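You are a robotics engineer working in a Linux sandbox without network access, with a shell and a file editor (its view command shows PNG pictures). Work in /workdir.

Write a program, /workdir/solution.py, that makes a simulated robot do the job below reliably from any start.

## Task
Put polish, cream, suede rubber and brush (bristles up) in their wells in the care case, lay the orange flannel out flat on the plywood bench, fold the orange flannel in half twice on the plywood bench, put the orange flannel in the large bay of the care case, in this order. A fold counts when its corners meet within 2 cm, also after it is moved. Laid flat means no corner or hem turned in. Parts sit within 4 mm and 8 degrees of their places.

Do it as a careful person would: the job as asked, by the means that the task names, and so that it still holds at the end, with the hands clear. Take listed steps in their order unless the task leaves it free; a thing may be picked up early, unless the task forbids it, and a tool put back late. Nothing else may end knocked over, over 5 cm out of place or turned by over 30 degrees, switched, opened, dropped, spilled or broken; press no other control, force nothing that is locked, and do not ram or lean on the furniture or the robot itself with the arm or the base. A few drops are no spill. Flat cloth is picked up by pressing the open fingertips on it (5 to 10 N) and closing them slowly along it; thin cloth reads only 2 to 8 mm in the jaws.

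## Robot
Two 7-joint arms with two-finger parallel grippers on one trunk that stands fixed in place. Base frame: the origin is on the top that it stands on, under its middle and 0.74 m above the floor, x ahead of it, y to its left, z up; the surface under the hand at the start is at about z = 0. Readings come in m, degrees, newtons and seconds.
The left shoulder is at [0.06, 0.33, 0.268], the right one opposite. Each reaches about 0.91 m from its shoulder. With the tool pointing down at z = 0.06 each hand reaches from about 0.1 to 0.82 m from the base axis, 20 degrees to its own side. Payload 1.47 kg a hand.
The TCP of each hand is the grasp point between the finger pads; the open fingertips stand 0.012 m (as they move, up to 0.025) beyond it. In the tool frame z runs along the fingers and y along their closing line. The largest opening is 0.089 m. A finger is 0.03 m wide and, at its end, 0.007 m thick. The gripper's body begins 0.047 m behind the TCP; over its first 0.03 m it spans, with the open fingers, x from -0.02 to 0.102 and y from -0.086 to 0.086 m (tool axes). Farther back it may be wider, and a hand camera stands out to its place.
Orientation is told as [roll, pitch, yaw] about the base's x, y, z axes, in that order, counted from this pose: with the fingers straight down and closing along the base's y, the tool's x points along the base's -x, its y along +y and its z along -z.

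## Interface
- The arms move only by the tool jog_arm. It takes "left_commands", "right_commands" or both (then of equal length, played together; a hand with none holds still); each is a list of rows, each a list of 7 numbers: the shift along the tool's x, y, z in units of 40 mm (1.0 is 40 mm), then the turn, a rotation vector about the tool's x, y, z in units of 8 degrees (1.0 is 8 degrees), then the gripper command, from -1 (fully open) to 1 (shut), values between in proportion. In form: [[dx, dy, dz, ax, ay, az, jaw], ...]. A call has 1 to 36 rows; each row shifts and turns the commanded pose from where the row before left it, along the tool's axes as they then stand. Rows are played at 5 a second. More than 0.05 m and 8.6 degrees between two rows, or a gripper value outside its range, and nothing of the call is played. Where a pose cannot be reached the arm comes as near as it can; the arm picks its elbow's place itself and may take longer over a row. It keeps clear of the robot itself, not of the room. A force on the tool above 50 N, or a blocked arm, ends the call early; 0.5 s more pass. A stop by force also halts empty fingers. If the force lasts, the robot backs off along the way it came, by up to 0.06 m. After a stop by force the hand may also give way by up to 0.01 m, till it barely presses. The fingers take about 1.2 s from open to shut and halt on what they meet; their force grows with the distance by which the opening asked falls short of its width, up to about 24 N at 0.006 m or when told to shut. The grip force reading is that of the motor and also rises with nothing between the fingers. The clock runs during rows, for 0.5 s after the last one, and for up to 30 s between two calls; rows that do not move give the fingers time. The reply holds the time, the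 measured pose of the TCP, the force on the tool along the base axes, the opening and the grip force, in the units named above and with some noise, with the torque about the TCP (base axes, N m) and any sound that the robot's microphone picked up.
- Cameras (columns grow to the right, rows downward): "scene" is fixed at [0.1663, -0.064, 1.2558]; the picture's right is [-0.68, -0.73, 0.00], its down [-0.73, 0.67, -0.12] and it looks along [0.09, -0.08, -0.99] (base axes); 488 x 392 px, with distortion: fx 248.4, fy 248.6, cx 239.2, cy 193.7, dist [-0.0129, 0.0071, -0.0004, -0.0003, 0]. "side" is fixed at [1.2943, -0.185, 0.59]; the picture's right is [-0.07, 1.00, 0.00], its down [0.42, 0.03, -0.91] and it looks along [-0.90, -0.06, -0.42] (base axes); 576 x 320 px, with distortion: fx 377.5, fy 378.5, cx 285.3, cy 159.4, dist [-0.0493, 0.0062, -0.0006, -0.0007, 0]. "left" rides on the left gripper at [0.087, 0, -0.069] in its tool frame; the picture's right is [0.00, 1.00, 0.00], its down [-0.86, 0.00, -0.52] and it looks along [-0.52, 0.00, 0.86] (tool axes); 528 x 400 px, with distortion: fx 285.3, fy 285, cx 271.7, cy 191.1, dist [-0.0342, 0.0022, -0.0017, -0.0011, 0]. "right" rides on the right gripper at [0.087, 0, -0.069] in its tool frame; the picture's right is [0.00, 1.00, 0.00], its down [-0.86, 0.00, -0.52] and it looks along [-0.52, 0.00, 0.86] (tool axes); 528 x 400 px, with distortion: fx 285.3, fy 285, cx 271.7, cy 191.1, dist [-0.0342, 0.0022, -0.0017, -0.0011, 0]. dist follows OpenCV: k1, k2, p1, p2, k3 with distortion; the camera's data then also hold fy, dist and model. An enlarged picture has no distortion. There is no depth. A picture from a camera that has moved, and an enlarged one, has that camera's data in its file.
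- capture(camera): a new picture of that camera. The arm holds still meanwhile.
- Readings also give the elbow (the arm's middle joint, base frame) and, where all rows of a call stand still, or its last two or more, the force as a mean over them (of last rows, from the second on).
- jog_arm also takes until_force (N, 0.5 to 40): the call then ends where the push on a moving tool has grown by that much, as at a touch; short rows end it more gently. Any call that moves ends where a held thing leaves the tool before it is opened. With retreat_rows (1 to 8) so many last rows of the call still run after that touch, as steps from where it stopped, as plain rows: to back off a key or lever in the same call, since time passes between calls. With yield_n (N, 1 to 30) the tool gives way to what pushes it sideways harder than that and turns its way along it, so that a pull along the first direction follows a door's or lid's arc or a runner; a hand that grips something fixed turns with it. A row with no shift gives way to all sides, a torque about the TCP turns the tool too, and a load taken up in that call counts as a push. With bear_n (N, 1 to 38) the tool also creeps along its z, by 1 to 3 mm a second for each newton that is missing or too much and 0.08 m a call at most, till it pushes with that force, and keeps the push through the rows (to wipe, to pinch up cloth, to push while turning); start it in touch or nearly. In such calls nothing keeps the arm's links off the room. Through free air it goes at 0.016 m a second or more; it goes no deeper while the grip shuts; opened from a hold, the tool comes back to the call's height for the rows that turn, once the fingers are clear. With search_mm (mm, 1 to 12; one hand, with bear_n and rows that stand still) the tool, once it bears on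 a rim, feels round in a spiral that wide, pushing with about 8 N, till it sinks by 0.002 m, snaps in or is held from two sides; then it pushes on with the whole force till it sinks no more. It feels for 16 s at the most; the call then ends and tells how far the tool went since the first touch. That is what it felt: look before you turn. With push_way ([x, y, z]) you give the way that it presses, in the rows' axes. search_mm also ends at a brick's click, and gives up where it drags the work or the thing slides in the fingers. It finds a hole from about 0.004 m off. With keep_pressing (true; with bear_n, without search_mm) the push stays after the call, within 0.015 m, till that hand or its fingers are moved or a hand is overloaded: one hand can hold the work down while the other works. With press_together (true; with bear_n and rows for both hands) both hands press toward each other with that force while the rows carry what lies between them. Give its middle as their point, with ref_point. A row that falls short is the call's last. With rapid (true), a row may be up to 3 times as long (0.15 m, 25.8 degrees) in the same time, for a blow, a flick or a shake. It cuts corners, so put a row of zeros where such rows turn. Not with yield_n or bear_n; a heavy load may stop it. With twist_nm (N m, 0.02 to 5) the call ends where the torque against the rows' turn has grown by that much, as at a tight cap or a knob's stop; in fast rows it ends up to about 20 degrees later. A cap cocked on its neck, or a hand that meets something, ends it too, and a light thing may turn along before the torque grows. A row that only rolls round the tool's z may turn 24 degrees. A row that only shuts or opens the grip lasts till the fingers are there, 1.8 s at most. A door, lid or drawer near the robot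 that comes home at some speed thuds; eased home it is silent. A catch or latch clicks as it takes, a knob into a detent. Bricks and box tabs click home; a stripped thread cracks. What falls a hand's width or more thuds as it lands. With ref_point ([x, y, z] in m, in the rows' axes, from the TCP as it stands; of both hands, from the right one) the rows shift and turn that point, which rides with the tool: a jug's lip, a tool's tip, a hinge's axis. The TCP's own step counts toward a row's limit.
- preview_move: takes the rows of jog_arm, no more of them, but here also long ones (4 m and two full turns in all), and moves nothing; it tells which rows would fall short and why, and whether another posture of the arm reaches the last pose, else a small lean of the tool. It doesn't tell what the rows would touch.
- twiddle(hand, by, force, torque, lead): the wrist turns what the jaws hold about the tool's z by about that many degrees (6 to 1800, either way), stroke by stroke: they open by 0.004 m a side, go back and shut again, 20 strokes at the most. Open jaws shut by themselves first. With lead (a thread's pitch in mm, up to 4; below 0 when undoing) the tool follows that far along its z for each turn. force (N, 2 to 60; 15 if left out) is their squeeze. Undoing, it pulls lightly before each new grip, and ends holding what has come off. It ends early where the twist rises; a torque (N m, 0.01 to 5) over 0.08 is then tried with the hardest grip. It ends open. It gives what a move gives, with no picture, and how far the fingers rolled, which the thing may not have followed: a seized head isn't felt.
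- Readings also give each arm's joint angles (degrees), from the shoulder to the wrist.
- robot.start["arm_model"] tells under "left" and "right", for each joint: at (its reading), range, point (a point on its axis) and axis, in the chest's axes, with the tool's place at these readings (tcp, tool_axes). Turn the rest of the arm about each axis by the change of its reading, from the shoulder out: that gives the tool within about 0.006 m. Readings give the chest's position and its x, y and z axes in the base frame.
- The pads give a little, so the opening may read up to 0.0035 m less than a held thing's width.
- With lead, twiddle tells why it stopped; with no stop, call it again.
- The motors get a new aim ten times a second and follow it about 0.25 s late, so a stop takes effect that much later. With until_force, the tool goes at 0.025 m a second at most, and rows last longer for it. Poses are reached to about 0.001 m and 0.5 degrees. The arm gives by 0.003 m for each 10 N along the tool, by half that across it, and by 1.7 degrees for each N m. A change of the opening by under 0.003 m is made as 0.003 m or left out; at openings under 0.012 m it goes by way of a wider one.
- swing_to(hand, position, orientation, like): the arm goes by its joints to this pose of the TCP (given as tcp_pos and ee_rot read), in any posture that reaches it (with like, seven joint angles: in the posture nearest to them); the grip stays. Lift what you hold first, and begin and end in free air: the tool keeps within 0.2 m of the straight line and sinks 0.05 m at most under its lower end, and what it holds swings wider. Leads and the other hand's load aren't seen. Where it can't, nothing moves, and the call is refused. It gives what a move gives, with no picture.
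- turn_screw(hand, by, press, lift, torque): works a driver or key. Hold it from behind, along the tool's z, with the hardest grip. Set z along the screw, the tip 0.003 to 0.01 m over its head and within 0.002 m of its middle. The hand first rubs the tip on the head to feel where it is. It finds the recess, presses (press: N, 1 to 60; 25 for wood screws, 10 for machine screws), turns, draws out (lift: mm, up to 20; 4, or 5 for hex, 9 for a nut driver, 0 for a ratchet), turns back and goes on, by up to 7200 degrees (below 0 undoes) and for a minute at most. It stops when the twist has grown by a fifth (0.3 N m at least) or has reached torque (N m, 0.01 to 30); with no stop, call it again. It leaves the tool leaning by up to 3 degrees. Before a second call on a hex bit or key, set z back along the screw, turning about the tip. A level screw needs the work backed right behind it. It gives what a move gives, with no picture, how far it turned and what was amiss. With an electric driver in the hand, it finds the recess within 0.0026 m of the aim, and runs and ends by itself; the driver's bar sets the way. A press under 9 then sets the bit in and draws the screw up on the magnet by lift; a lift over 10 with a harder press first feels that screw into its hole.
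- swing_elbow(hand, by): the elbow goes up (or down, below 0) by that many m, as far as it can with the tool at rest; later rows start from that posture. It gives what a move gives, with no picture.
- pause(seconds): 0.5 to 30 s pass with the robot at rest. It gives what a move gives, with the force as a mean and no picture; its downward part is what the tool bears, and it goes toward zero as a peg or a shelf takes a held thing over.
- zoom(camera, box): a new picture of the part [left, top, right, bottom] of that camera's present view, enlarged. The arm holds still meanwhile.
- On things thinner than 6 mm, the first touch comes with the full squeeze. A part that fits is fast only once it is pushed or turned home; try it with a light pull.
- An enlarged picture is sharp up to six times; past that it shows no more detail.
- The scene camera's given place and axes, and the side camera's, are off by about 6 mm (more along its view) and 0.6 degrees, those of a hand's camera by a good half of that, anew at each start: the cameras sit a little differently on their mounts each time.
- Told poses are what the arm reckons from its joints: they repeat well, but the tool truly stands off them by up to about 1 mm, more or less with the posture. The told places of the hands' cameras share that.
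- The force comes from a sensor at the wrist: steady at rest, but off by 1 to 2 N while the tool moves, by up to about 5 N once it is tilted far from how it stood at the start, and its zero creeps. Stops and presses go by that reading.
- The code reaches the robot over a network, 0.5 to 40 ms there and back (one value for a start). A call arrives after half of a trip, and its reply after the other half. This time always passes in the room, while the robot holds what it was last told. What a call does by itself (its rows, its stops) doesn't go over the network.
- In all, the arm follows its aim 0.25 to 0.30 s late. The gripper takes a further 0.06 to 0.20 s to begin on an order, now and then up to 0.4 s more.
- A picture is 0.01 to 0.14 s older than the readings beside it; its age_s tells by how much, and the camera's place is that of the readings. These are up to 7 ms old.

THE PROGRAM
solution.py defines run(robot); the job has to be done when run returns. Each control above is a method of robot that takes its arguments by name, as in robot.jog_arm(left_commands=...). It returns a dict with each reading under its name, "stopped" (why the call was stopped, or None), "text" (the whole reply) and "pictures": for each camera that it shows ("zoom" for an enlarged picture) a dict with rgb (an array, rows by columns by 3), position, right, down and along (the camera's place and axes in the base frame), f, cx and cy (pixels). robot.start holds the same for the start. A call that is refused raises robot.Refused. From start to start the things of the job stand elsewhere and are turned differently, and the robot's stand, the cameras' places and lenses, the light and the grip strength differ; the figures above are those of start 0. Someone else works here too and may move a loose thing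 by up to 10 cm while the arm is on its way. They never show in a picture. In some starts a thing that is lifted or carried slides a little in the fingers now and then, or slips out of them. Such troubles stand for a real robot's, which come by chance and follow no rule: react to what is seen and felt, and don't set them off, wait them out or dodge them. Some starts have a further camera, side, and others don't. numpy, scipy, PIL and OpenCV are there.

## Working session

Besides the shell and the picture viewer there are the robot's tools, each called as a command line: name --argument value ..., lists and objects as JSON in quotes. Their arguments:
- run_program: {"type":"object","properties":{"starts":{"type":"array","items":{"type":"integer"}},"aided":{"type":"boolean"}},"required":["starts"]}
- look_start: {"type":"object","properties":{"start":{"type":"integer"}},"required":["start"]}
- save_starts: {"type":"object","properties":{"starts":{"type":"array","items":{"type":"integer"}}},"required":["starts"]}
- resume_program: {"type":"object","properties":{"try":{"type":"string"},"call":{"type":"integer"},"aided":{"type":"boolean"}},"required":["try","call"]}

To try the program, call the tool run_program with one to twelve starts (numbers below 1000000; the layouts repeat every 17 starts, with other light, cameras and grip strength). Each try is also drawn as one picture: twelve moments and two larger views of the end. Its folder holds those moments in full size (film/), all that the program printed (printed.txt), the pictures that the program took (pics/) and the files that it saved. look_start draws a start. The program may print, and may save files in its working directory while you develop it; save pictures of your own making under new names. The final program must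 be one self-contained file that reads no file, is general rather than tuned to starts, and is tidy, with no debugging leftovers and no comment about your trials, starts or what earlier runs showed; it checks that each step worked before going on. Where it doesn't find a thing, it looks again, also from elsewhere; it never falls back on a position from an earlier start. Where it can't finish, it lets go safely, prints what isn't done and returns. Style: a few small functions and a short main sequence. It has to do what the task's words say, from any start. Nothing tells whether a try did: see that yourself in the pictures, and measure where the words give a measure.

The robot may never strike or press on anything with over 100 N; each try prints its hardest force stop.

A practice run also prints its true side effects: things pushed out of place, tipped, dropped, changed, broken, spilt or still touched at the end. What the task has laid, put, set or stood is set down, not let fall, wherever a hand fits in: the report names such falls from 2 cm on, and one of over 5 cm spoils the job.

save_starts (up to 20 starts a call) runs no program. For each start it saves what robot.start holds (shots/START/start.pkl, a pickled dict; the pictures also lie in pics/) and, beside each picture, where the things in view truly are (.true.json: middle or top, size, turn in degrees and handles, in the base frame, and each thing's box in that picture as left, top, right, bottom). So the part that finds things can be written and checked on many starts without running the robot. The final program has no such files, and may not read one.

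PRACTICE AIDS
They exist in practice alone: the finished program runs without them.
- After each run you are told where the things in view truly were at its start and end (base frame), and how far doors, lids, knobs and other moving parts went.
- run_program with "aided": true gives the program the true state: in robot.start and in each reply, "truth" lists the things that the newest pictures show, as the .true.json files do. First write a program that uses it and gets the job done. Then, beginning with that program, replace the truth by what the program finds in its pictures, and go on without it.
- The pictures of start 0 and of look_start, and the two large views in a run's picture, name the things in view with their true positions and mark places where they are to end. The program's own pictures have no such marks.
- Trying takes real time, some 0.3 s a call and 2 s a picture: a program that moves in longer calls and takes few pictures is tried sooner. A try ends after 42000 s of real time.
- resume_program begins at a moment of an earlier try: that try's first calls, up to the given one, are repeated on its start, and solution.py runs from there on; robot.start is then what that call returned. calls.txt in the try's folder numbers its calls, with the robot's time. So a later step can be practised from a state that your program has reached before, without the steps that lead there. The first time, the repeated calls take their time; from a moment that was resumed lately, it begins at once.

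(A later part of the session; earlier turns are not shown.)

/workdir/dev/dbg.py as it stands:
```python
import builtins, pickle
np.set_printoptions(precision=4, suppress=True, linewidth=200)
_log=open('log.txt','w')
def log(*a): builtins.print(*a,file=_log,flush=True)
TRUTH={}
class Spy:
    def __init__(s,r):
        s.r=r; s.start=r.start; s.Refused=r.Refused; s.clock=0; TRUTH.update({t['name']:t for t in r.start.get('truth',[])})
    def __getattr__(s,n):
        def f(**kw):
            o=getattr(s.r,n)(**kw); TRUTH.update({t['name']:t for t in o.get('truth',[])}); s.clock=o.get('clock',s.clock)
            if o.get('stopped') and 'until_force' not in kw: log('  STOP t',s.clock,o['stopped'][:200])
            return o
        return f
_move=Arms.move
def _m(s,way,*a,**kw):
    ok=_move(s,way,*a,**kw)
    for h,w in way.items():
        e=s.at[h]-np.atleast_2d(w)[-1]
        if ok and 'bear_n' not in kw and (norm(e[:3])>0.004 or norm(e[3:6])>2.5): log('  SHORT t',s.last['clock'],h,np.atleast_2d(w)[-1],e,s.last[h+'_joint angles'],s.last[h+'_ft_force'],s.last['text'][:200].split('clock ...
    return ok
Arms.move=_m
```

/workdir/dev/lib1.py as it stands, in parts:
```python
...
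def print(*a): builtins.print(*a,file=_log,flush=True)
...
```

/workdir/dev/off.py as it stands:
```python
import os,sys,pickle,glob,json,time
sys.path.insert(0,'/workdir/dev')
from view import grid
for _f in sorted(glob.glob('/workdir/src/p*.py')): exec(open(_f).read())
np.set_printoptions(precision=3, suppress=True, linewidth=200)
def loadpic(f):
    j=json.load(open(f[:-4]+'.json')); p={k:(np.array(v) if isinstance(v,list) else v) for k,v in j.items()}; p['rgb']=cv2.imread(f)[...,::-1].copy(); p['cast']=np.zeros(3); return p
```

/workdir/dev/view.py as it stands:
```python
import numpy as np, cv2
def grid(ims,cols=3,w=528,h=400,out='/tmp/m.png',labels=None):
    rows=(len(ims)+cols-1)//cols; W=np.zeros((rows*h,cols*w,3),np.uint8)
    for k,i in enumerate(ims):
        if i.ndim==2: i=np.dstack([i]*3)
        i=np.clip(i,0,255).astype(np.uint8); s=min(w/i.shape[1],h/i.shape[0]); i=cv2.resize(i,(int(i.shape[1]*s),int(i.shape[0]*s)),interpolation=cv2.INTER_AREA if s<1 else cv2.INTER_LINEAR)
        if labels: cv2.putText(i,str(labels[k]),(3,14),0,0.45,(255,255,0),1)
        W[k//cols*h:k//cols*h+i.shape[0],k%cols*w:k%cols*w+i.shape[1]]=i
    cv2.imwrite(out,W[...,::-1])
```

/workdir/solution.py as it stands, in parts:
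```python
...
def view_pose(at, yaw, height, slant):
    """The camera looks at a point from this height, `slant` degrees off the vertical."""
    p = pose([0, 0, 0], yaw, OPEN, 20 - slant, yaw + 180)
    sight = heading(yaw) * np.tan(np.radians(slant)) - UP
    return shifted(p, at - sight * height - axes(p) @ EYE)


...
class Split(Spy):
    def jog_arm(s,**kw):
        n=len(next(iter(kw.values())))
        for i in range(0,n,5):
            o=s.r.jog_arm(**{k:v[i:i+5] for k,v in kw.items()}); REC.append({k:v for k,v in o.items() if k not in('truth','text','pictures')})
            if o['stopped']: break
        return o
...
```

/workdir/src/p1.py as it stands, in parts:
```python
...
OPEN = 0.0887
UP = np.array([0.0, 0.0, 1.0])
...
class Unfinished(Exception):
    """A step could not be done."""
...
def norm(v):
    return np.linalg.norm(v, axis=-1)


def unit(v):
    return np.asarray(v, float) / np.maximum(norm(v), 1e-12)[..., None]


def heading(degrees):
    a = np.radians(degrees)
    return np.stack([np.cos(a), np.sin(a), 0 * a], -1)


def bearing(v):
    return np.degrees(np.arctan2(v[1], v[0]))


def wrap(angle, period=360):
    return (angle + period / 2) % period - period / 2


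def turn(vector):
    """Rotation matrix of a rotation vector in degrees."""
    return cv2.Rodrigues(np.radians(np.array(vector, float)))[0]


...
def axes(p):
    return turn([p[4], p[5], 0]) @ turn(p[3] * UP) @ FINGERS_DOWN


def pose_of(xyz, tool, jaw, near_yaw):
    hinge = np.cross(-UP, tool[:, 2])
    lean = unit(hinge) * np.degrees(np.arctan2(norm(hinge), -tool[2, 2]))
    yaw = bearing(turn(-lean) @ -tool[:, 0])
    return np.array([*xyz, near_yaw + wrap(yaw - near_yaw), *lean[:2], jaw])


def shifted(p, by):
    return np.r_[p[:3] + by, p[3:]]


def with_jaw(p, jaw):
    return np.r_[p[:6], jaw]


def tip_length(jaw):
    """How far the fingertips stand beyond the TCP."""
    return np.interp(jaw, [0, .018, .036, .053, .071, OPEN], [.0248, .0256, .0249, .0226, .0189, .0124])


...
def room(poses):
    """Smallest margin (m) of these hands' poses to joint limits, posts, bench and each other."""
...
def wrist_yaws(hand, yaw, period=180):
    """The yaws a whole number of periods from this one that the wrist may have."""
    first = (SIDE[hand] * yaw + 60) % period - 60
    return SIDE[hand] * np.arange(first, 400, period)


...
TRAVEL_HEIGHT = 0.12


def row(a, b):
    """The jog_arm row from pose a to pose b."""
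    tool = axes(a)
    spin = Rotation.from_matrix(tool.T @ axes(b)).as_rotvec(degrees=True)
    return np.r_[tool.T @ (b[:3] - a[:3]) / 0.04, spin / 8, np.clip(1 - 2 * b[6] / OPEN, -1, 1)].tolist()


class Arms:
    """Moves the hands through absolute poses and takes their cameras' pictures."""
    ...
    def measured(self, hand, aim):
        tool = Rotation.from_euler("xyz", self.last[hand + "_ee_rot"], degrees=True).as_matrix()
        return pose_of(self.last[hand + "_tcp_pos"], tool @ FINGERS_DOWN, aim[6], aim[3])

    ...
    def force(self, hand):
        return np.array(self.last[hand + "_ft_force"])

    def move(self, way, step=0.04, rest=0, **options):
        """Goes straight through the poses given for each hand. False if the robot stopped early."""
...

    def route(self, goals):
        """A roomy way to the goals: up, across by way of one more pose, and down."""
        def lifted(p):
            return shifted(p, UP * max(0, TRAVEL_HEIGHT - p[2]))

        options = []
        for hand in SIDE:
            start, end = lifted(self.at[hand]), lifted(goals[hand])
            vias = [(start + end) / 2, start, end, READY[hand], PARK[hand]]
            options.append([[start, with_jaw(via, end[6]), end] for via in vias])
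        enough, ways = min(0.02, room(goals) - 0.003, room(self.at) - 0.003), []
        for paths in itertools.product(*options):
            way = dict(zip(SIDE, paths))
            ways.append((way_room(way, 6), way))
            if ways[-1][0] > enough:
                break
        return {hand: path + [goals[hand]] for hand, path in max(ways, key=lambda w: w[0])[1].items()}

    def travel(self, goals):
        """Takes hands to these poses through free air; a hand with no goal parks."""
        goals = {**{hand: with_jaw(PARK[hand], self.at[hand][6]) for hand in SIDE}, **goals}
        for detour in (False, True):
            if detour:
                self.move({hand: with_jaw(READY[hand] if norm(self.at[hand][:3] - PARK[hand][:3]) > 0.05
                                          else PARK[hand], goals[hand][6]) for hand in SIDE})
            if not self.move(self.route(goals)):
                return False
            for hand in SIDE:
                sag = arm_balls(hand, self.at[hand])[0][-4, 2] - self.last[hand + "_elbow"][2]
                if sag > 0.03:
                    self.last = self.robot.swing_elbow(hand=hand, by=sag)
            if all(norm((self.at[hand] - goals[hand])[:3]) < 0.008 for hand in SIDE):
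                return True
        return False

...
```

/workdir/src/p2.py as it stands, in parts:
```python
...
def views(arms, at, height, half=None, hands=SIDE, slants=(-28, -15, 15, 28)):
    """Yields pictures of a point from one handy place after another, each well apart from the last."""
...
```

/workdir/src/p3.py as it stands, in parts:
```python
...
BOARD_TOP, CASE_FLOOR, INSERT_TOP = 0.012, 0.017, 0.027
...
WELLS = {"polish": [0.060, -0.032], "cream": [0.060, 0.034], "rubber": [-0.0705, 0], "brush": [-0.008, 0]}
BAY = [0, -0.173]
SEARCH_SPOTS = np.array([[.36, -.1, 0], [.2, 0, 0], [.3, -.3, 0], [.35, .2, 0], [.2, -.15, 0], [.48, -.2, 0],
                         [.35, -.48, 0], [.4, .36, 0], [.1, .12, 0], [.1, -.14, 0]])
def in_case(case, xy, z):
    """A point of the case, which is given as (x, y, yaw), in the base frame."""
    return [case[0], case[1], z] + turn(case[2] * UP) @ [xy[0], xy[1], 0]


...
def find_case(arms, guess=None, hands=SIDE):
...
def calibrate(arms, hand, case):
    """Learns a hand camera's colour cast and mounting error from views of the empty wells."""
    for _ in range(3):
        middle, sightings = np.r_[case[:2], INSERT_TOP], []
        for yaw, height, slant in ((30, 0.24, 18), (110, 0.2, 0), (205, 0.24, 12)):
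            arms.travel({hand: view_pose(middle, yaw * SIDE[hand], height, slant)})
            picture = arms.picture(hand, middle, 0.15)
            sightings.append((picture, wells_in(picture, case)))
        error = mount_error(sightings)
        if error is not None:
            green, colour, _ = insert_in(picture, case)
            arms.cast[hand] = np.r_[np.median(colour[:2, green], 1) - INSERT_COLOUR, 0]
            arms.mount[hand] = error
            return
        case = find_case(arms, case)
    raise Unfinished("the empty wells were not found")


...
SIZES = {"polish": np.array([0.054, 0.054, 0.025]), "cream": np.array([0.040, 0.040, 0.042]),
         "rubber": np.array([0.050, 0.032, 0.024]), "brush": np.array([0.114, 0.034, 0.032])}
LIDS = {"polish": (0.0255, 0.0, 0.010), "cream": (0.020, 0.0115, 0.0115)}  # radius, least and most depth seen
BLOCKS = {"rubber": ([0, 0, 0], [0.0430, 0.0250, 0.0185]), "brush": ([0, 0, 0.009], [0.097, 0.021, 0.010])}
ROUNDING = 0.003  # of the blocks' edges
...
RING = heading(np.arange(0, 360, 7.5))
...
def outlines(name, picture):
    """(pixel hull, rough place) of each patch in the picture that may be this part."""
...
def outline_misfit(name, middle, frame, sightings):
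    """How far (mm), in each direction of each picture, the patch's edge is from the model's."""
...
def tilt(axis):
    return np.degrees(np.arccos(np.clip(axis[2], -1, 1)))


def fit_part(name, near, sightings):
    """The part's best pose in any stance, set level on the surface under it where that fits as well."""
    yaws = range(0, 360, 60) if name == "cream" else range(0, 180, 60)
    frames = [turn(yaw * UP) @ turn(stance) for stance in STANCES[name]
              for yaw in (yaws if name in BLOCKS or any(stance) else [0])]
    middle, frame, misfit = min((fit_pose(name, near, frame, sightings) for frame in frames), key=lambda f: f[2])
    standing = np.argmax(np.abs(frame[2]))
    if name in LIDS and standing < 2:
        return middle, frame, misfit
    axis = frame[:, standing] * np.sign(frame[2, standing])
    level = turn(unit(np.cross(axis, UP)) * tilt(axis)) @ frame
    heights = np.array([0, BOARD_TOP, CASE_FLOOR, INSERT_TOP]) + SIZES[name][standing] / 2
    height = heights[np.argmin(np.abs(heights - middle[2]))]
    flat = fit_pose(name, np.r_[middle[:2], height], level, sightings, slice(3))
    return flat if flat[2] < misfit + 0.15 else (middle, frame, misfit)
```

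```bash
cd /workdir; python3 - <<'E'
s=open('src/p3.py').read()
s=s.replace('([0, 0, 0.009], [0.097, 0.021, 0.010])','([0, 0, 0.0105], [0.0973, 0.0224, 0.008])').replace('"polish": (0.0255, 0.0, 0.010)','"polish": (0.0255, 0.0, 0.012)')
s=s.replace("""    return flat if flat[2] < misfit + 0.15 else (middle, frame, misfit)
""","""    close = tilt(axis) < 6 and abs(height - middle[2]) < 0.004
    return flat if close or flat[2] < misfit + (0.25 if name == "polish" else 0.1) else (middle, frame, misfit)


def outline_near(name, picture, place, within):
    found = [(norm((rough - place)[:2]), i, hull, rough) for i, (hull, rough) in enumerate(outlines(name, picture))]
    return min(found)[2:] if found and min(found)[0] < within else None


def measure_part(arms, name, place):
    \"\"\"The part's middle and axes from three close views; None if it is not near that place.\"\"\"
    for _ in range(2):
        sightings, misses = [], 0
        for picture in views(arms, place, 0.2, 0.105):
            found = outline_near(name, picture, place, 0.11)
            misses += not found
            if found:
                sightings.append((picture, found[0]))
                rough = found[1]
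            if len(sightings) == 3 or misses == 2 + len(sightings):
                break
        if len(sightings) < 2:
            return None
        middle, frame, misfit = fit_part(name, rough, sightings)
        if misfit < 1.2 and 0 < middle[2] < 0.08:
            return middle, frame
        place = rough
    return None


def find_part(arms, name, guess):
    \"\"\"Measures a part where it was last seen, or else looks for it all over the bench.\"\"\"
    found, tried = measure_part(arms, name, guess) if guess is not None else None, []
    spots = SEARCH_SPOTS[np.argsort(norm(SEARCH_SPOTS - ([0.2, -0.1, 0] if guess is None else guess)))]
    for spot in np.r_[spots, spots[:4]]:
        for picture in itertools.islice(views(arms, spot, 0.3), 0 if found else 1):
            for _, place in outlines(name, picture):
                if not found and norm(place - spot) < 0.25 and sum(norm(place - old) < 0.03 for old in tried) < 2:
                    tried.append(place)
                    found = measure_part(arms, name, place)
    if not found:
        raise Unfinished(f"the {name} was not found")
    return found
""")
s=s.replace("""        for yaw, height, slant in ((30, 0.24, 18), (110, 0.2, 0), (205, 0.24, 12)):
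            arms.travel({hand: view_pose(middle, yaw * SIDE[hand], height, slant)})""","""        for yaw, height, slant, aside in ((30, 0.24, 18, 0.05), (110, 0.2, 0, 0), (205, 0.24, 12, 0.05)):
            aim = middle + aside * heading((yaw + 90) * SIDE[hand])
            arms.travel({hand: view_pose(aim, yaw * SIDE[hand], height, slant)})""")
open('src/p3.py','w').write(s)
s=open('src/p1.py').read()
s=s.replace("TRAVEL_HEIGHT = 0.12\n","").replace("def route(self, goals):","def route(self, goals, height):").replace("TRAVEL_HEIGHT - p[2]","height - p[2]").replace("def travel(self, goals):","def travel(self, goals, height=0.12):").replace("self.route(goals)","self.route(goals, height)")
open('src/p1.py','w').write(s)
E
cat > src/p4.py <<'E'
# ---------------------------------------------------------------- packing the parts

GRIP_HEIGHTS = {"polish": 0.0155, "cream": 0.024, "rubber": 0.0135, "brush": 0.0115}  # of the fingertips
CARRY_HEIGHT = 0.068  # of a carried part's underside
BOARD = [-0.055, -0.1, 0.34, 0.38, BOARD_TOP]  # blocks in the case's frame: middle, size, top
CASE_BLOCKS = [BOARD, [0, 0, 0.2, 0.14, INSERT_TOP], [0, -0.1, 0.21, 0.35, CASE_FLOOR],
               *([x, -0.1, 0.007, 0.35, 0.042] for x in (-0.1015, 0.1015)),
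               *([0, y, 0.21, 0.007, 0.042] for y in (-0.2715, -0.0725, 0.0715))]


def solids(case, parts):
    """(middle, axes, size, is round) of all that a finger must not hit."""
    blocks = [(in_case(case, (x, y), 0), turn(case[2] * UP), np.array([long, wide, 2 * top]), False)
              for x, y, long, wide, top in CASE_BLOCKS]
    return blocks + [(middle, frame, SIZES[name], name in LIDS) for name, (middle, frame) in parts.items()]


def clearance(p, things):
    """The least distance of the fingers and the gripper's body from these solids and the bench."""
    end, half = tip_length(p[6]), p[6] / 2
    fingers = [[x, side * (half + thick), end - back] for x in np.linspace(-0.015, 0.015, 5) for side in (-1, 1)
               for thick, back in ((0, 0), (0.007, 0), (0.007, 0.008), (0.015, 0.01), (0.016, 0.02), (0.02, 0.035))]
    body = list(itertools.product((-0.02, 0.04, 0.1), (-0.02, 0.02), [-0.047])) + [(0, -.07, -.04), (0, .07, -.04)]
    points = p[:3] + np.r_[fingers, body] @ axes(p).T
    least = points[:, 2].min()
    for middle, frame, size, is_round in things:
        local = np.abs((points - middle) @ frame)
        if is_round:
            local[:, :2] = np.c_[norm(local[:, :2]), np.zeros(len(local))]
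        beyond = local - size / 2
        least = min(least, (norm(np.maximum(beyond, 0)) + np.minimum(beyond.max(1), 0)).min())
    return least


def grips(name, middle, frame):
    """Yields (TCP, tool axes, width, the part's axes with z to be turned up, lean) of each usable grip."""
    frames = [frame] + [frame @ turn([180, 0, 0])] * (name == "rubber")
    for frame in (f for f in frames if tilt(f[:, 2]) < 125):
        top, size = frame[:, 2], SIZES[name]
        lying = tilt(top) > 50
        if name in BLOCKS:
            lines = [(frame[:, i], size[i]) for i in (0, 1) if size[i] < 0.07 and abs(frame[2, i]) < 0.6]
        else:
            lines = [(line, size[0]) for line in ([unit(np.cross(top, UP))] if lying else RING[:24:3] @ frame.T)]
        for (line, width), sign in itertools.product(lines, (1, -1)):
            for lean in (38, 45, 52) if lying else (0, -14, 14, -26, 26):
                hinge = line * np.sign(line @ np.cross(top, UP)) if lying else line
                along = turn(hinge * lean) @ -top
                if lying:
                    tip = middle + along * min(0.003, 0.7 * size.min() - 0.02)
                else:
                    edge = np.cross(line, along)
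                    tip = middle + top * (GRIP_HEIGHTS[name] - size[2] / 2) + 0.01 * edge * np.sign(edge @ top) * abs(lean / 26) ** 0.5
                tool = np.c_[np.cross(sign * line, along), sign * line, along]
                yield tip - along * tip_length(width), tool, width, frame, 0 if lying else abs(lean)


def reaches(hand, tcp, tool, jaw, things):
    """Yields (merit, pose) for each winding of the wrist that has room for this place of the tool."""
    p = pose_of(tcp, tool, jaw, 0)
    free = clearance(p, things)
    for yaw in wrist_yaws(hand, p[3], 360) if free > -0.006 else []:
        p = np.r_[p[:3], yaw, p[4:]]
        margin = min(room({**PARK, hand: q}) for q in (p, shifted(p, -0.07 * tool[:, 2])))
        if margin > 0:
            yield min(margin, 0.025) + 5 * min(free, 0.004) + 10 * min(free, 0), p


def plan_carry(name, part, targets, things):
    """The best (hand, pose at the grip, pose at the release, width) to bring a part to one of the targets."""
    options = [(merit - 0.0004 * lean, hand, p, width, frame) for tcp, tool, width, frame, lean in grips(name, *part)
               for hand in SIDE for merit, p in reaches(hand, tcp, tool, width + 0.016, things)]
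    plans = []
    for merit, hand, p, width, frame in sorted(options, key=lambda option: -option[0]):
        for place, yaw in targets:
            carry = turn(yaw * UP) @ frame.T
            plans += [(merit + more - 0.00002 * abs(q[3] - p[3]), hand, p, q, width) for more, q in
                      reaches(hand, place + carry @ (p[:3] - part[0]), carry @ axes(p), width + 0.005, things)]
        if plans and max(plan[0] for plan in plans) > merit + 0.035 or len(plans) > 200:
            break
    if not plans:
        raise Unfinished(f"no hand has room to move the {name}")
    return max(plans, key=lambda plan: plan[0])[1:]


def back_off(arms, hand, jaw):
    """Opens the jaws to this width and draws the hand back along its fingers."""
    arms.move({hand: with_jaw(arms.at[hand], jaw)}, rest=1)
    arms.move({hand: shifted(arms.at[hand], -0.04 * axes(arms.at[hand])[:, 2])}, step=0.015)


def pick(arms, name, part, hand, grip, width):
    """Grips the part if a last look still shows it in its place."""
    along = axes(grip)[:, 2]
    if not arms.travel({hand: with_jaw(shifted(grip, -0.07 * along), OPEN)}):
        return False
    picture = arms.picture(hand)
    found = outline_near(name, picture, part[0], 0.05)
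    if not found or np.abs(outline_misfit(name, *part, [(picture, found[0])])).mean() > 2.5:
        return False
    arms.move({hand: shifted(grip, -0.035 * along)}, step=0.015, rest=2)
    if arms.move({hand: grip}, step=0.01, until_force=6) or norm((arms.at[hand] - grip)[:3]) < 0.003:
        arms.move({hand: with_jaw(arms.at[hand], 0)}, rest=2)
        if abs(arms.width(hand) - width) < 0.007:
            return True
    back_off(arms, hand, grip[6])
    return False


def set_down(arms, name, hand, release, width, into_well):
    """Carries the gripped part low to its place, lowers it till it stands and lets go."""
    shut = with_jaw(release, 0)
    above = shifted(shut, 0.015 * UP)
    if arms.travel({hand: above}, release[2] - CASE_FLOOR + CARRY_HEIGHT):
        arms.move({hand: above})
        arms.move({hand: shifted(shut, -0.003 * UP)}, step=0.003, until_force=4)
        if into_well and arms.at[hand][2] > release[2] + 0.0055:
            arms.feel(hand, 8, 5)
    elif arms.width(hand) > 0.01:
        arms.move({hand: np.r_[arms.at[hand][:2], release[2] - CASE_FLOOR, arms.at[hand][3:]]}, until_force=4)
    back_off(arms, hand, max(arms.width(hand), width) + 0.006)


def is_seated(name, part, case):
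    middle, frame = part
    off = middle - in_case(case, WELLS[name], CASE_FLOOR + SIZES[name][2] / 2)
    askew = abs(wrap(bearing(frame[:, 0]) - case[2] - 90, 180)) if name in BLOCKS else 0
    return norm(off[:2]) < 0.0035 and abs(off[2]) < 0.004 and abs(frame[2, 2]) > 0.995 and askew < 6


def pack(arms, name, parts, case):
    """Seats a part in its well, first standing it up in the large bay if need be. Returns the case's place."""
    hands = SIDE
    for _ in range(10):
        part = parts[name] = find_part(arms, name, parts[name][0])
        near_well = norm((part[0] - in_case(case, WELLS[name], 0))[:2]) < 0.02
        if near_well and is_seated(name, part, case):
            return case
        case = find_case(arms, case, hands)
        if is_seated(name, part, case):
            return case
        level, height = abs(part[1][2, 2]) > 0.995, CASE_FLOOR + SIZES[name][2] / 2
        if level:
            yaws = case[2] + (np.array([90, 270]) if name in BLOCKS else np.arange(0, 360, 15))
            targets = [(in_case(case, WELLS[name], height), yaw) for yaw in yaws]
        else:
            targets = [(in_case(case, np.add(BAY, [-0.02, 0.02]), height), yaw) for yaw in range(0, 360, 30)]
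        things = solids(case, {other: place for other, place in parts.items() if other != name})
        hand, grip, release, width = plan_carry(name, part, targets, things)
        if pick(arms, name, part, hand, grip, width):
            set_down(arms, name, hand, release, width, level)
            parts[name] = targets[0][0], part[1]
    raise Unfinished(f"the {name} is not in its well")


def pack_parts(arms):
    """Finds the case and the parts and seats them in the task's order. Returns the case's place."""
    case = find_case(arms)
    for hand in SIDE:
        calibrate(arms, hand, case)
    parts = {name: find_part(arms, name, None) for name in reversed(WELLS)}
    for name in WELLS:
        case = pack(arms, name, parts, case)
    return case


E
python3 - <<'E'
s=open('/workdir/src/p1.py').read()
s=s.replace("    def route(",'''    def feel(self, hand, force, radius_mm):
        """Bears down on a rim and feels round for the hole."""
        p = self.at[hand]
        self.last = self.robot.jog_arm(**{hand + "_commands": [row(p, p)] * 3}, bear_n=force, search_mm=radius_mm,
                                       push_way=(-axes(p)[2]).tolist())
        self.at[hand] = self.measured(hand, p)

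    def route(''')
open('/workdir/src/p1.py','w').write(s)
E
cat >> dev/dbg.py <<'E'
def traced(name,fmt):
    f=globals()[name]
    def g(*a,**k):
        r=f(*a,**k)
        try: log(name,'t=%.0f'%(ARMS[0].last['clock']),fmt(r,*a))
        except Exception as e: log(name,'fmt error',repr(e))
        return r
    globals()[name]=g
ARMS=[]
_init=Arms.__init__
def _i(s,r): _init(s,Spy(r)); ARMS.append(s)
Arms.__init__=_i
TN={'polish':'red polish tin','cream':'blue cream jar','rubber':'grey suede rubber','brush':'shoe brush'}
def terr(n,m):
    t=TRUTH.get(TN[n]); return ((m-t['centre'])*1e3).round(1).tolist()+[t['tilt']] if t else None
_feel=Arms.feel
def _f(s,h,*a): z=s.at[h].copy(); _feel(s,h,*a); log('  feel',((s.at[h]-z)[:3]*1e3).round(1),s.last['text'][:160].split('clock')[0].strip())
Arms.feel=_f
traced('measure_part',lambda r,a,n,p:(n,r and (r[0].round(3).tolist(),round(tilt(r[1][:,2])),terr(n,r[0]))))
traced('plan_carry',lambda r,n,part,tg,th:'%s %s %s free %.1f %.1f'%(r[0],r[1][:6].round(2).tolist(),r[2][3:6].round(0),1e3*clearance(r[1],th),1e3*clearance(r[2],th)))
traced('pick',lambda r,a,n,p,h,g,w:(r,a.width(h)))
_bo=back_off
def back_off(arms,hand,jaw): log('  release at',arms.at[hand][:3],arms.force(hand),arms.width(hand)); _bo(arms,hand,jaw)
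E
cat > dev/x3.py <<'E'
def run(robot):
    arms=Arms(robot)
    try: case=pack_parts(arms); arms.travel({}); log('DONE',case)
    except Unfinished as e: log('UNFINISHED',e)
E
cat src/p[1-4].py dev/dbg.py dev/x3.py > solution.py; cat > /tmp/b.py <<'E'
exec(open('/workdir/dev/off.py').read())
N={'red polish tin':'polish','blue cream jar':'cream','grey suede rubber':'rubber','shoe brush':'brush'}
for s in (0,1,2,6,7,11):
    D,T=pickle.load(open(f'/tmp/cal{s}.pkl','rb')); case=np.array(T['wooden care case']['centre'])+[0,.1,0]; case[2]=0; parts={}
    for tn,n in N.items():
        t=T[tn]; f=turn(t['yaw']*UP)@turn([t['tilt']*(t['tilt']>50),0,0]); parts[n]=(np.array(t['centre']),f)
    for n in WELLS:
        part=parts[n]; level=abs(part[1][2,2])>.995; height=CASE_FLOOR+SIZES[n][2]/2
        targets=[(in_case(case,WELLS[n],height),y) for y in ((90,270) if n in BLOCKS else range(0,360,15))] if level else [(in_case(case,np.add(BAY,[-.02,.02]),height),y) for y in range(0,360,30)]
        th=solids(case,{o:p for o,p in parts.items() if o!=n}); t0=time.time(); r=plan_carry(n,part,targets,th)
        print(s,n,r[0],r[1][:6],r[2][2:6],'free %.1f %.1f room %.3f %.3f t %.1f'%(1e3*clearance(r[1],th),1e3*clearance(r[2],th),room({r[0]:r[1]}),room({r[0]:r[2]}),time.time()-t0))
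        parts[n]=(in_case(case,WELLS[n],height),turn(90*UP))
E
python3 /tmp/b.py
```

```text
0 polish left [ 0.272 -0.315  0.05  90.     0.    -0.   ] [ 0.055 90.     0.    -0.   ] free 15.0 1.5 room 0.038 0.083 t 0.6
0 cream left [  0.284   0.087   0.037 274.    -37.907  -2.651] [  0.051 180.     -0.    -52.   ] free 10.3 7.7 room 0.022 0.039 t 0.0
0 rubber left [  0.291  -0.057   0.05  140.      8.999  10.725] [  0.055 180.      0.     14.   ] free 5.4 2.4 room 0.084 0.089 t 0.1
0 brush left [  0.247  -0.17    0.048 169.      0.     -0.   ] [ 0.053 90.     0.    -0.   ] free 13.5 2.0 room 0.064 0.067 t 0.0
1 polish left [  0.221  -0.367   0.052  67.5   -12.934   5.358] [  0.056  82.5   -13.88    1.827] free 14.5 0.4 room 0.039 0.056 t 0.6
1 cream right [   0.133   -0.108    0.049 -151.      -6.787   12.245] [   0.066 -150.      -7.      12.124] free 15.4 4.7 room 0.054 0.099 t 0.3
1 rubber right [  0.153   0.005   0.037 -54.      0.     -0.   ] [ 0.054 -0.     0.    -0.   ] free 16.6 4.3 room 0.034 0.025 t 0.1
1 brush left [  0.153  -0.213   0.046 161.      0.     -0.   ] [ 0.053 90.     0.    -0.   ] free 11.5 2.0 room 0.023 0.068 t 0.0
2 polish left [ 0.222 -0.315  0.05  90.     0.    -0.   ] [ 0.055 90.     0.    -0.   ] free 15.0 1.5 room 0.033 0.075 t 0.6
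2 cream right [  0.213   0.091   0.038 -84.    -36.797  -3.868] [  0.051 -90.     52.     -0.   ] free 11.5 7.7 room 0.026 0.011 t 0.1
2 rubber right [   0.128   -0.072    0.038 -128.     -11.032    8.619] [   0.055 -180.      -0.      14.   ] free 3.0 2.4 room 0.026 0.074 t 0.1
2 brush left [ 0.222 -0.195  0.048 90.     0.    -0.   ] [ 0.053 90.     0.    -0.   ] free 13.5 2.0 room 0.068 0.061 t 0.0
6 polish left [ 0.222 -0.315  0.05  90.     0.    -0.   ] [ 0.055 90.     0.    -0.   ] free 15.0 1.5 room 0.033 0.075 t 0.6
6 cream left [  0.138   0.018   0.048 223.5     0.     -0.   ] [  0.065 232.5     0.     -0.   ] free 10.3 4.1 room 0.026 0.068 t 0.3
6 rubber left [ 0.159 -0.055  0.032  0.    -0.    52.   ] [  0.05   0.    -0.   -38.  ] free 7.3 5.9 room 0.011 0.035 t 0.1
6 brush left [ 0.222 -0.195  0.048 90.     0.    -0.   ] [ 0.053 90.     0.    -0.   ] free 13.5 2.0 room 0.068 0.061 t 0.0
7 polish right [   0.27    -0.365    0.052 -180.       0.      14.   ] [   0.056 -180.       0.      14.   ] free 12.9 0.5 room 0.058 0.091 t 0.6
7 cream right [   0.156   -0.127    0.035 -176.       3.139  -44.89 ] [  0.053 -30.    -22.5   -38.971] free 9.0 3.6 room 0.009 0.023 t 0.0
7 rubber right [  0.237   0.026   0.037 -88.      0.     -0.   ] [   0.054 -180.       0.      -0.   ] free 16.6 4.3 room 0.040 0.044 t 0.1
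7 brush left [ 0.272 -0.245  0.048 90.     0.    -0.   ] [ 0.053 90.     0.    -0.   ] free 13.5 2.0 room 0.082 0.075 t 0.0
11 polish left [ 0.222 -0.315  0.05  90.     0.    -0.   ] [ 0.055 90.     0.    -0.   ] free 15.0 1.5 room 0.033 0.075 t 0.6
11 cream right [   0.129   -0.109    0.049 -151.5     -6.68    12.303] [   0.066 -142.5     -8.523   11.107] free 18.2 5.7 room 0.052 0.101 t 0.3
11 rubber right [  0.125  -0.019   0.037 -85.      0.     -0.   ] [ 0.054 -0.     0.    -0.   ] free 4.7 4.3 room 0.004 0.031 t 0.1
11 brush left [ 0.222 -0.195  0.048 90.     0.    -0.   ] [ 0.053 90.     0.    -0.   ] free 13.5 2.0 room 0.068 0.061 t 0.0
```

```bash
cd /workdir; ls; ls runs src dev; wc -l src/*.py dev/*.py; cat src/p1.py
```

```text
dev
pics
runs
shots
solution.py
src
start0
dev:
cl.py
dbg.py
e1.py
e2.py
e3.py
e4.py
e5.py
e6.py
e7.py
fv.py
kin.py
ld.py
lib0.py
lib1.py
model.py
mont.py
off.py
see.py
tp.py
view.py
x1.py
x2.py
x3.py

runs:
002_start0
003_start0
004_start0
004_start1
004_start2
004_start3
004_start4
004_start5
005_start1
005_start3
006_start0
007_start1
007_start11
007_start6
008_start0
009_start11
009_start6
009_start8
010_start0
010_start1
010_start11
010_start12
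010_start13
010_start15
010_start16
010_start2
010_start4
010_start6
010_start7
010_start8
011_start11
011_start15

src:
p1.py
p2.py
p3.py
p4.py
  264 src/p1.py
   98 src/p2.py
  245 src/p3.py
  166 src/p4.py
   54 dev/cl.py
   45 dev/dbg.py
   16 dev/e1.py
   30 dev/e2.py
   16 dev/e3.py
   29 dev/e4.py
   16 dev/e5.py
   12 dev/e6.py
   23 dev/e7.py
    7 dev/fv.py
    9 dev/kin.py
    6 dev/ld.py
   30 dev/lib0.py
  105 dev/lib1.py
   36 dev/model.py
   15 dev/mont.py
    7 dev/off.py
   16 dev/see.py
   22 dev/tp.py
    9 dev/view.py
   14 dev/x1.py
   23 dev/x2.py
    4 dev/x3.py
 1317 total
"""Packs the boot-care case: the four parts into their wells, then the flannel is laid flat,
folded twice and put in the large bay.

A pose is [x, y, z, yaw, lean about x, lean about y, jaw opening] in metres and degrees.
Its yaw is not wrapped, so it also tells how far the wrist is wound.
"""
import itertools

import cv2
import numpy as np
from scipy import ndimage
from scipy.optimize import least_squares
from scipy.spatial.transform import Rotation

SIDE = {"left": 1, "right": -1}
OPEN = 0.0887
UP = np.array([0.0, 0.0, 1.0])
FINGERS_DOWN = np.diag([-1.0, 1.0, -1.0])


class Unfinished(Exception):
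    """A step could not be done."""


# ---------------------------------------------------------------- geometry

def norm(v):
    return np.linalg.norm(v, axis=-1)


def unit(v):
    return np.asarray(v, float) / np.maximum(norm(v), 1e-12)[..., None]


def heading(degrees):
    a = np.radians(degrees)
    return np.stack([np.cos(a), np.sin(a), 0 * a], -1)


def bearing(v):
    return np.degrees(np.arctan2(v[1], v[0]))


def wrap(angle, period=360):
    return (angle + period / 2) % period - period / 2


def turn(vector):
    """Rotation matrix of a rotation vector in degrees."""
    return cv2.Rodrigues(np.radians(np.array(vector, float)))[0]


def pose(xyz, yaw, jaw=OPEN, lean=0, toward=0):
    """The fingers point `lean` degrees off the vertical, toward that bearing."""
    return np.array([*xyz, yaw, *(lean * heading(toward - 90))[:2], jaw], float)


def axes(p):
    return turn([p[4], p[5], 0]) @ turn(p[3] * UP) @ FINGERS_DOWN


def pose_of(xyz, tool, jaw, near_yaw):
    hinge = np.cross(-UP, tool[:, 2])
    lean = unit(hinge) * np.degrees(np.arctan2(norm(hinge), -tool[2, 2]))
    yaw = bearing(turn(-lean) @ -tool[:, 0])
    return np.array([*xyz, near_yaw + wrap(yaw - near_yaw), *lean[:2], jaw])


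def shifted(p, by):
    return np.r_[p[:3] + by, p[3:]]


def with_jaw(p, jaw):
    return np.r_[p[:6], jaw]


def tip_length(jaw):
    """How far the fingertips stand beyond the TCP."""
    return np.interp(jaw, [0, .018, .036, .053, .071, OPEN], [.0248, .0256, .0249, .0226, .0189, .0124])


# ---------------------------------------------------------------- room for the arms

UPPER_ARM, FOREARM = 0.2977, 0.3512
ELBOW_ROOM = 0.18  # behind the shoulders, up to the wall
HAND_BALLS = np.array([
    [0, 0, .005, .022], [0, .035, -.04, .035], [0, -.035, -.04, .035], [0, .015, -.09, .045],
    [0, -.015, -.09, .045], [.091, 0, -.083, .024], [.055, 0, -.11, .015], [-.04, 0, -.103, .028],
    [0, 0, -.15, .045], [0, 0, -.2, .045], [0, 0, -.255, .058]])
POST_BALLS = np.array([[x, y, z, radius]
                       for x, y, radius, top in ((.06, .33, .06, .3), (.06, -.33, .06, .3), (0, 0, .055, .7))
                       for z in np.arange(.02, top, .04)])


def arm_balls(hand, p):
    """Balls (x, y, z, radius) that cover hand and arm, and the margin to the arm's own limits."""
    tool, shoulder = axes(p), np.array([0.06, 0.33 * SIDE[hand], 0.268])
    along = tool[:, 2]
    heel = p[:3] - 0.247 * along
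    forearm = unit((heel - shoulder) * [1, 1, 0]) - 0.5 * UP
    for _ in range(3):
        out = unit(forearm - forearm @ along * along)
        wrist = heel - 0.076 * out
        span, u = norm(wrist - shoulder), unit(wrist - shoulder)
        v = unit(UP - u[2] * u)
        foot = np.clip((UPPER_ARM**2 + span**2 - FOREARM**2) / (2 * span), -UPPER_ARM, UPPER_ARM)
        elbow = shoulder + foot * u + np.sqrt(UPPER_ARM**2 - foot**2) * v
        line = unit(wrist - elbow)
        forearm = unit(line + 0.226 * (line @ v * u - line @ u * v))
    guess = p[3] - bearing(heel - shoulder) - 180 * SIDE[hand]
    roll = guess + wrap(bearing(out @ tool) - guess)
    bend = np.degrees(np.arccos(forearm @ along))
    arm = np.r_[np.linspace(wrist, elbow, 5), np.linspace(elbow, shoulder, 4)[1:]]
    balls = np.r_[np.c_[p[:3] + HAND_BALLS[:, :3] @ tool.T, HAND_BALLS[:, 3]], np.c_[arm, [0.06] * 8]]
    outward = unit((heel - shoulder) * [1, 1, 0])
    behind = (shoulder - elbow) @ outward + 0.07 * abs(outward[1])
    return balls, min(span - 0.14, 0.642 - span, (165 - abs(roll)) * 0.001, (bend - 8) * 0.002, ELBOW_ROOM - behind)


def gap(a, b):
    return (norm(a[:, None, :3] - b[None, :, :3]) - a[:, None, 3] - b[None, :, 3]).min()


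def room(poses):
    """Smallest margin (m) of these hands' poses to joint limits, posts, bench and each other."""
    margins, bodies = [], []
    for hand, p in poses.items():
        balls, margin = arm_balls(hand, p)
        bodies.append(balls)
        margins += [margin, gap(balls[:-6], POST_BALLS), (balls[3:, 2] - balls[3:, 3]).min()]
    return min(margins + [gap(a, b) for a, b in itertools.combinations(bodies, 2)])


def way_room(way, parts=3):
    """The same along the straight lines between each hand's poses."""
    paths = {hand: np.concatenate([np.linspace(a, b, parts + 1)[1:] for a, b in zip(poses, poses[1:])])
             for hand, poses in way.items()}
    return min(room(dict(zip(paths, poses))) for poses in zip(*paths.values()))


def wrist_yaws(hand, yaw, period=180):
    """The yaws a whole number of periods from this one that the wrist may have."""
    first = (SIDE[hand] * yaw + 60) % period - 60
    return SIDE[hand] * np.arange(first, 400, period)


# ---------------------------------------------------------------- the arms

PARK = {hand: pose([0.42, 0.48 * side, 0.22], 180 * side) for hand, side in SIDE.items()}
READY = {hand: pose([0.42, 0.16 * side, 0.18], 160 * side) for hand, side in SIDE.items()}


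def row(a, b):
    """The jog_arm row from pose a to pose b."""
    tool = axes(a)
    spin = Rotation.from_matrix(tool.T @ axes(b)).as_rotvec(degrees=True)
    return np.r_[tool.T @ (b[:3] - a[:3]) / 0.04, spin / 8, np.clip(1 - 2 * b[6] / OPEN, -1, 1)].tolist()


class Arms:
    """Moves the hands through absolute poses and takes their cameras' pictures."""

    def __init__(self, robot):
        self.robot, self.last, self.at = robot, robot.start, {}
        self.mount = {hand: np.zeros(6) for hand in SIDE}
        self.cast = {hand: np.zeros(3) for hand in SIDE}
        for hand, side in SIDE.items():
            outward = bearing(np.array(self.last[hand + "_tcp_pos"]) - [0.06, 0.33 * side, 0])
            yaw = outward + side * (180 + self.last[hand + "_joint angles"][6])
            self.at[hand] = self.measured(hand, pose([0, 0, 0], yaw, self.width(hand)))

    def measured(self, hand, aim):
        tool = Rotation.from_euler("xyz", self.last[hand + "_ee_rot"], degrees=True).as_matrix()
        return pose_of(self.last[hand + "_tcp_pos"], tool @ FINGERS_DOWN, aim[6], aim[3])

    def width(self, hand):
        return self.last[hand + "_grip_width"]

    def force(self, hand):
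        return np.array(self.last[hand + "_ft_force"])

    def move(self, way, step=0.04, rest=0, **options):
        """Goes straight through the poses given for each hand. False if the robot stopped early."""
        path = [np.array([self.at[hand] for hand in way])]
        for goal in np.stack([np.atleast_2d(poses) for poses in way.values()], 1):
            change = goal - path[-1]
            count = np.ceil(max(norm(change[:, :3]).max() / step, norm(change[:, 3:6]).max() / 7.5, 1))
            path += list(np.linspace(path[-1], goal, int(count) + 1)[1:])
        path = np.array(path + [path[-1]] * rest)
        for first in range(0, len(path) - 1, 36):
            piece = path[first:first + 37]
            rows = {hand + "_commands": [row(a, b) for a, b in zip(piece[:, i], piece[1:, i])]
                    for i, hand in enumerate(way)}
            self.last = self.robot.jog_arm(**rows, **options)
            stopped = self.last["stopped"]
            if stopped:
                break
        if not (stopped or options) and any(norm((self.measured(hand, aim) - aim)[:3]) > 0.003
                                            for hand, aim in zip(way, piece[-1])):
            self.last = self.robot.pause(seconds=1.0)
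        for i, hand in enumerate(way):
            nearest = piece[np.argmin(norm(piece[:, i, :3] - self.last[hand + "_tcp_pos"])), i]
            self.at[hand] = self.measured(hand, np.r_[(nearest if stopped else piece[-1, i])[:6], piece[-1, i, 6]])
        return not stopped

    def feel(self, hand, force, radius_mm):
        """Bears down on a rim and feels round for the hole."""
        p = self.at[hand]
        self.last = self.robot.jog_arm(**{hand + "_commands": [row(p, p)] * 3}, bear_n=force, search_mm=radius_mm,
                                       push_way=(-axes(p)[2]).tolist())
        self.at[hand] = self.measured(hand, p)

    def route(self, goals, height):
        """A roomy way to the goals: up, across by way of one more pose, and down."""
        def lifted(p):
            return shifted(p, UP * max(0, height - p[2]))

        options = []
        for hand in SIDE:
            start, end = lifted(self.at[hand]), lifted(goals[hand])
            vias = [(start + end) / 2, start, end, READY[hand], PARK[hand]]
            options.append([[start, with_jaw(via, end[6]), end] for via in vias])
        enough, ways = min(0.02, room(goals) - 0.003, room(self.at) - 0.003), []
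        for paths in itertools.product(*options):
            way = dict(zip(SIDE, paths))
            ways.append((way_room(way, 6), way))
            if ways[-1][0] > enough:
                break
        return {hand: path + [goals[hand]] for hand, path in max(ways, key=lambda w: w[0])[1].items()}

    def travel(self, goals, height=0.12):
        """Takes hands to these poses through free air; a hand with no goal parks."""
        goals = {**{hand: with_jaw(PARK[hand], self.at[hand][6]) for hand in SIDE}, **goals}
        for detour in (False, True):
            if detour:
                self.move({hand: with_jaw(READY[hand] if norm(self.at[hand][:3] - PARK[hand][:3]) > 0.05
                                          else PARK[hand], goals[hand][6]) for hand in SIDE})
            if not self.move(self.route(goals, height)):
                return False
            for hand in SIDE:
                sag = arm_balls(hand, self.at[hand])[0][-4, 2] - self.last[hand + "_elbow"][2]
                if sag > 0.03:
                    self.last = self.robot.swing_elbow(hand=hand, by=sag)
            if all(norm((self.at[hand] - goals[hand])[:3]) < 0.008 for hand in SIDE):
                return True
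        return False

    def picture(self, hand, at=None, half=0.1):
        """A picture from a hand's camera, enlarged to `half` metres round the point `at` if given."""
        if at is None:
            picture = self.robot.capture(camera=hand)["pictures"][hand]
        else:
            tool, whole = axes(self.at[hand]), self.robot.start["pictures"].get(hand)
            whole = whole or self.picture(hand)
            seen = (at - self.at[hand][:3] - tool @ EYE) @ tool @ EYE_AXES
            middle = whole["f"] * seen[:2] / seen[2] + [whole["cx"], whole["cy"]]
            size = np.array(whole["rgb"].shape[1::-1])
            reach = size / 2 * min(1, whole["f"] * half / seen[2] / (size[1] / 2))
            middle = np.clip(middle, reach, size - reach)
            box = np.r_[middle - reach, middle + reach].round().astype(int).tolist()
            picture = self.robot.zoom(camera=hand, box=box)["pictures"]["zoom"]
        return dict(remounted(picture, self.mount[hand]), cast=self.cast[hand])
```

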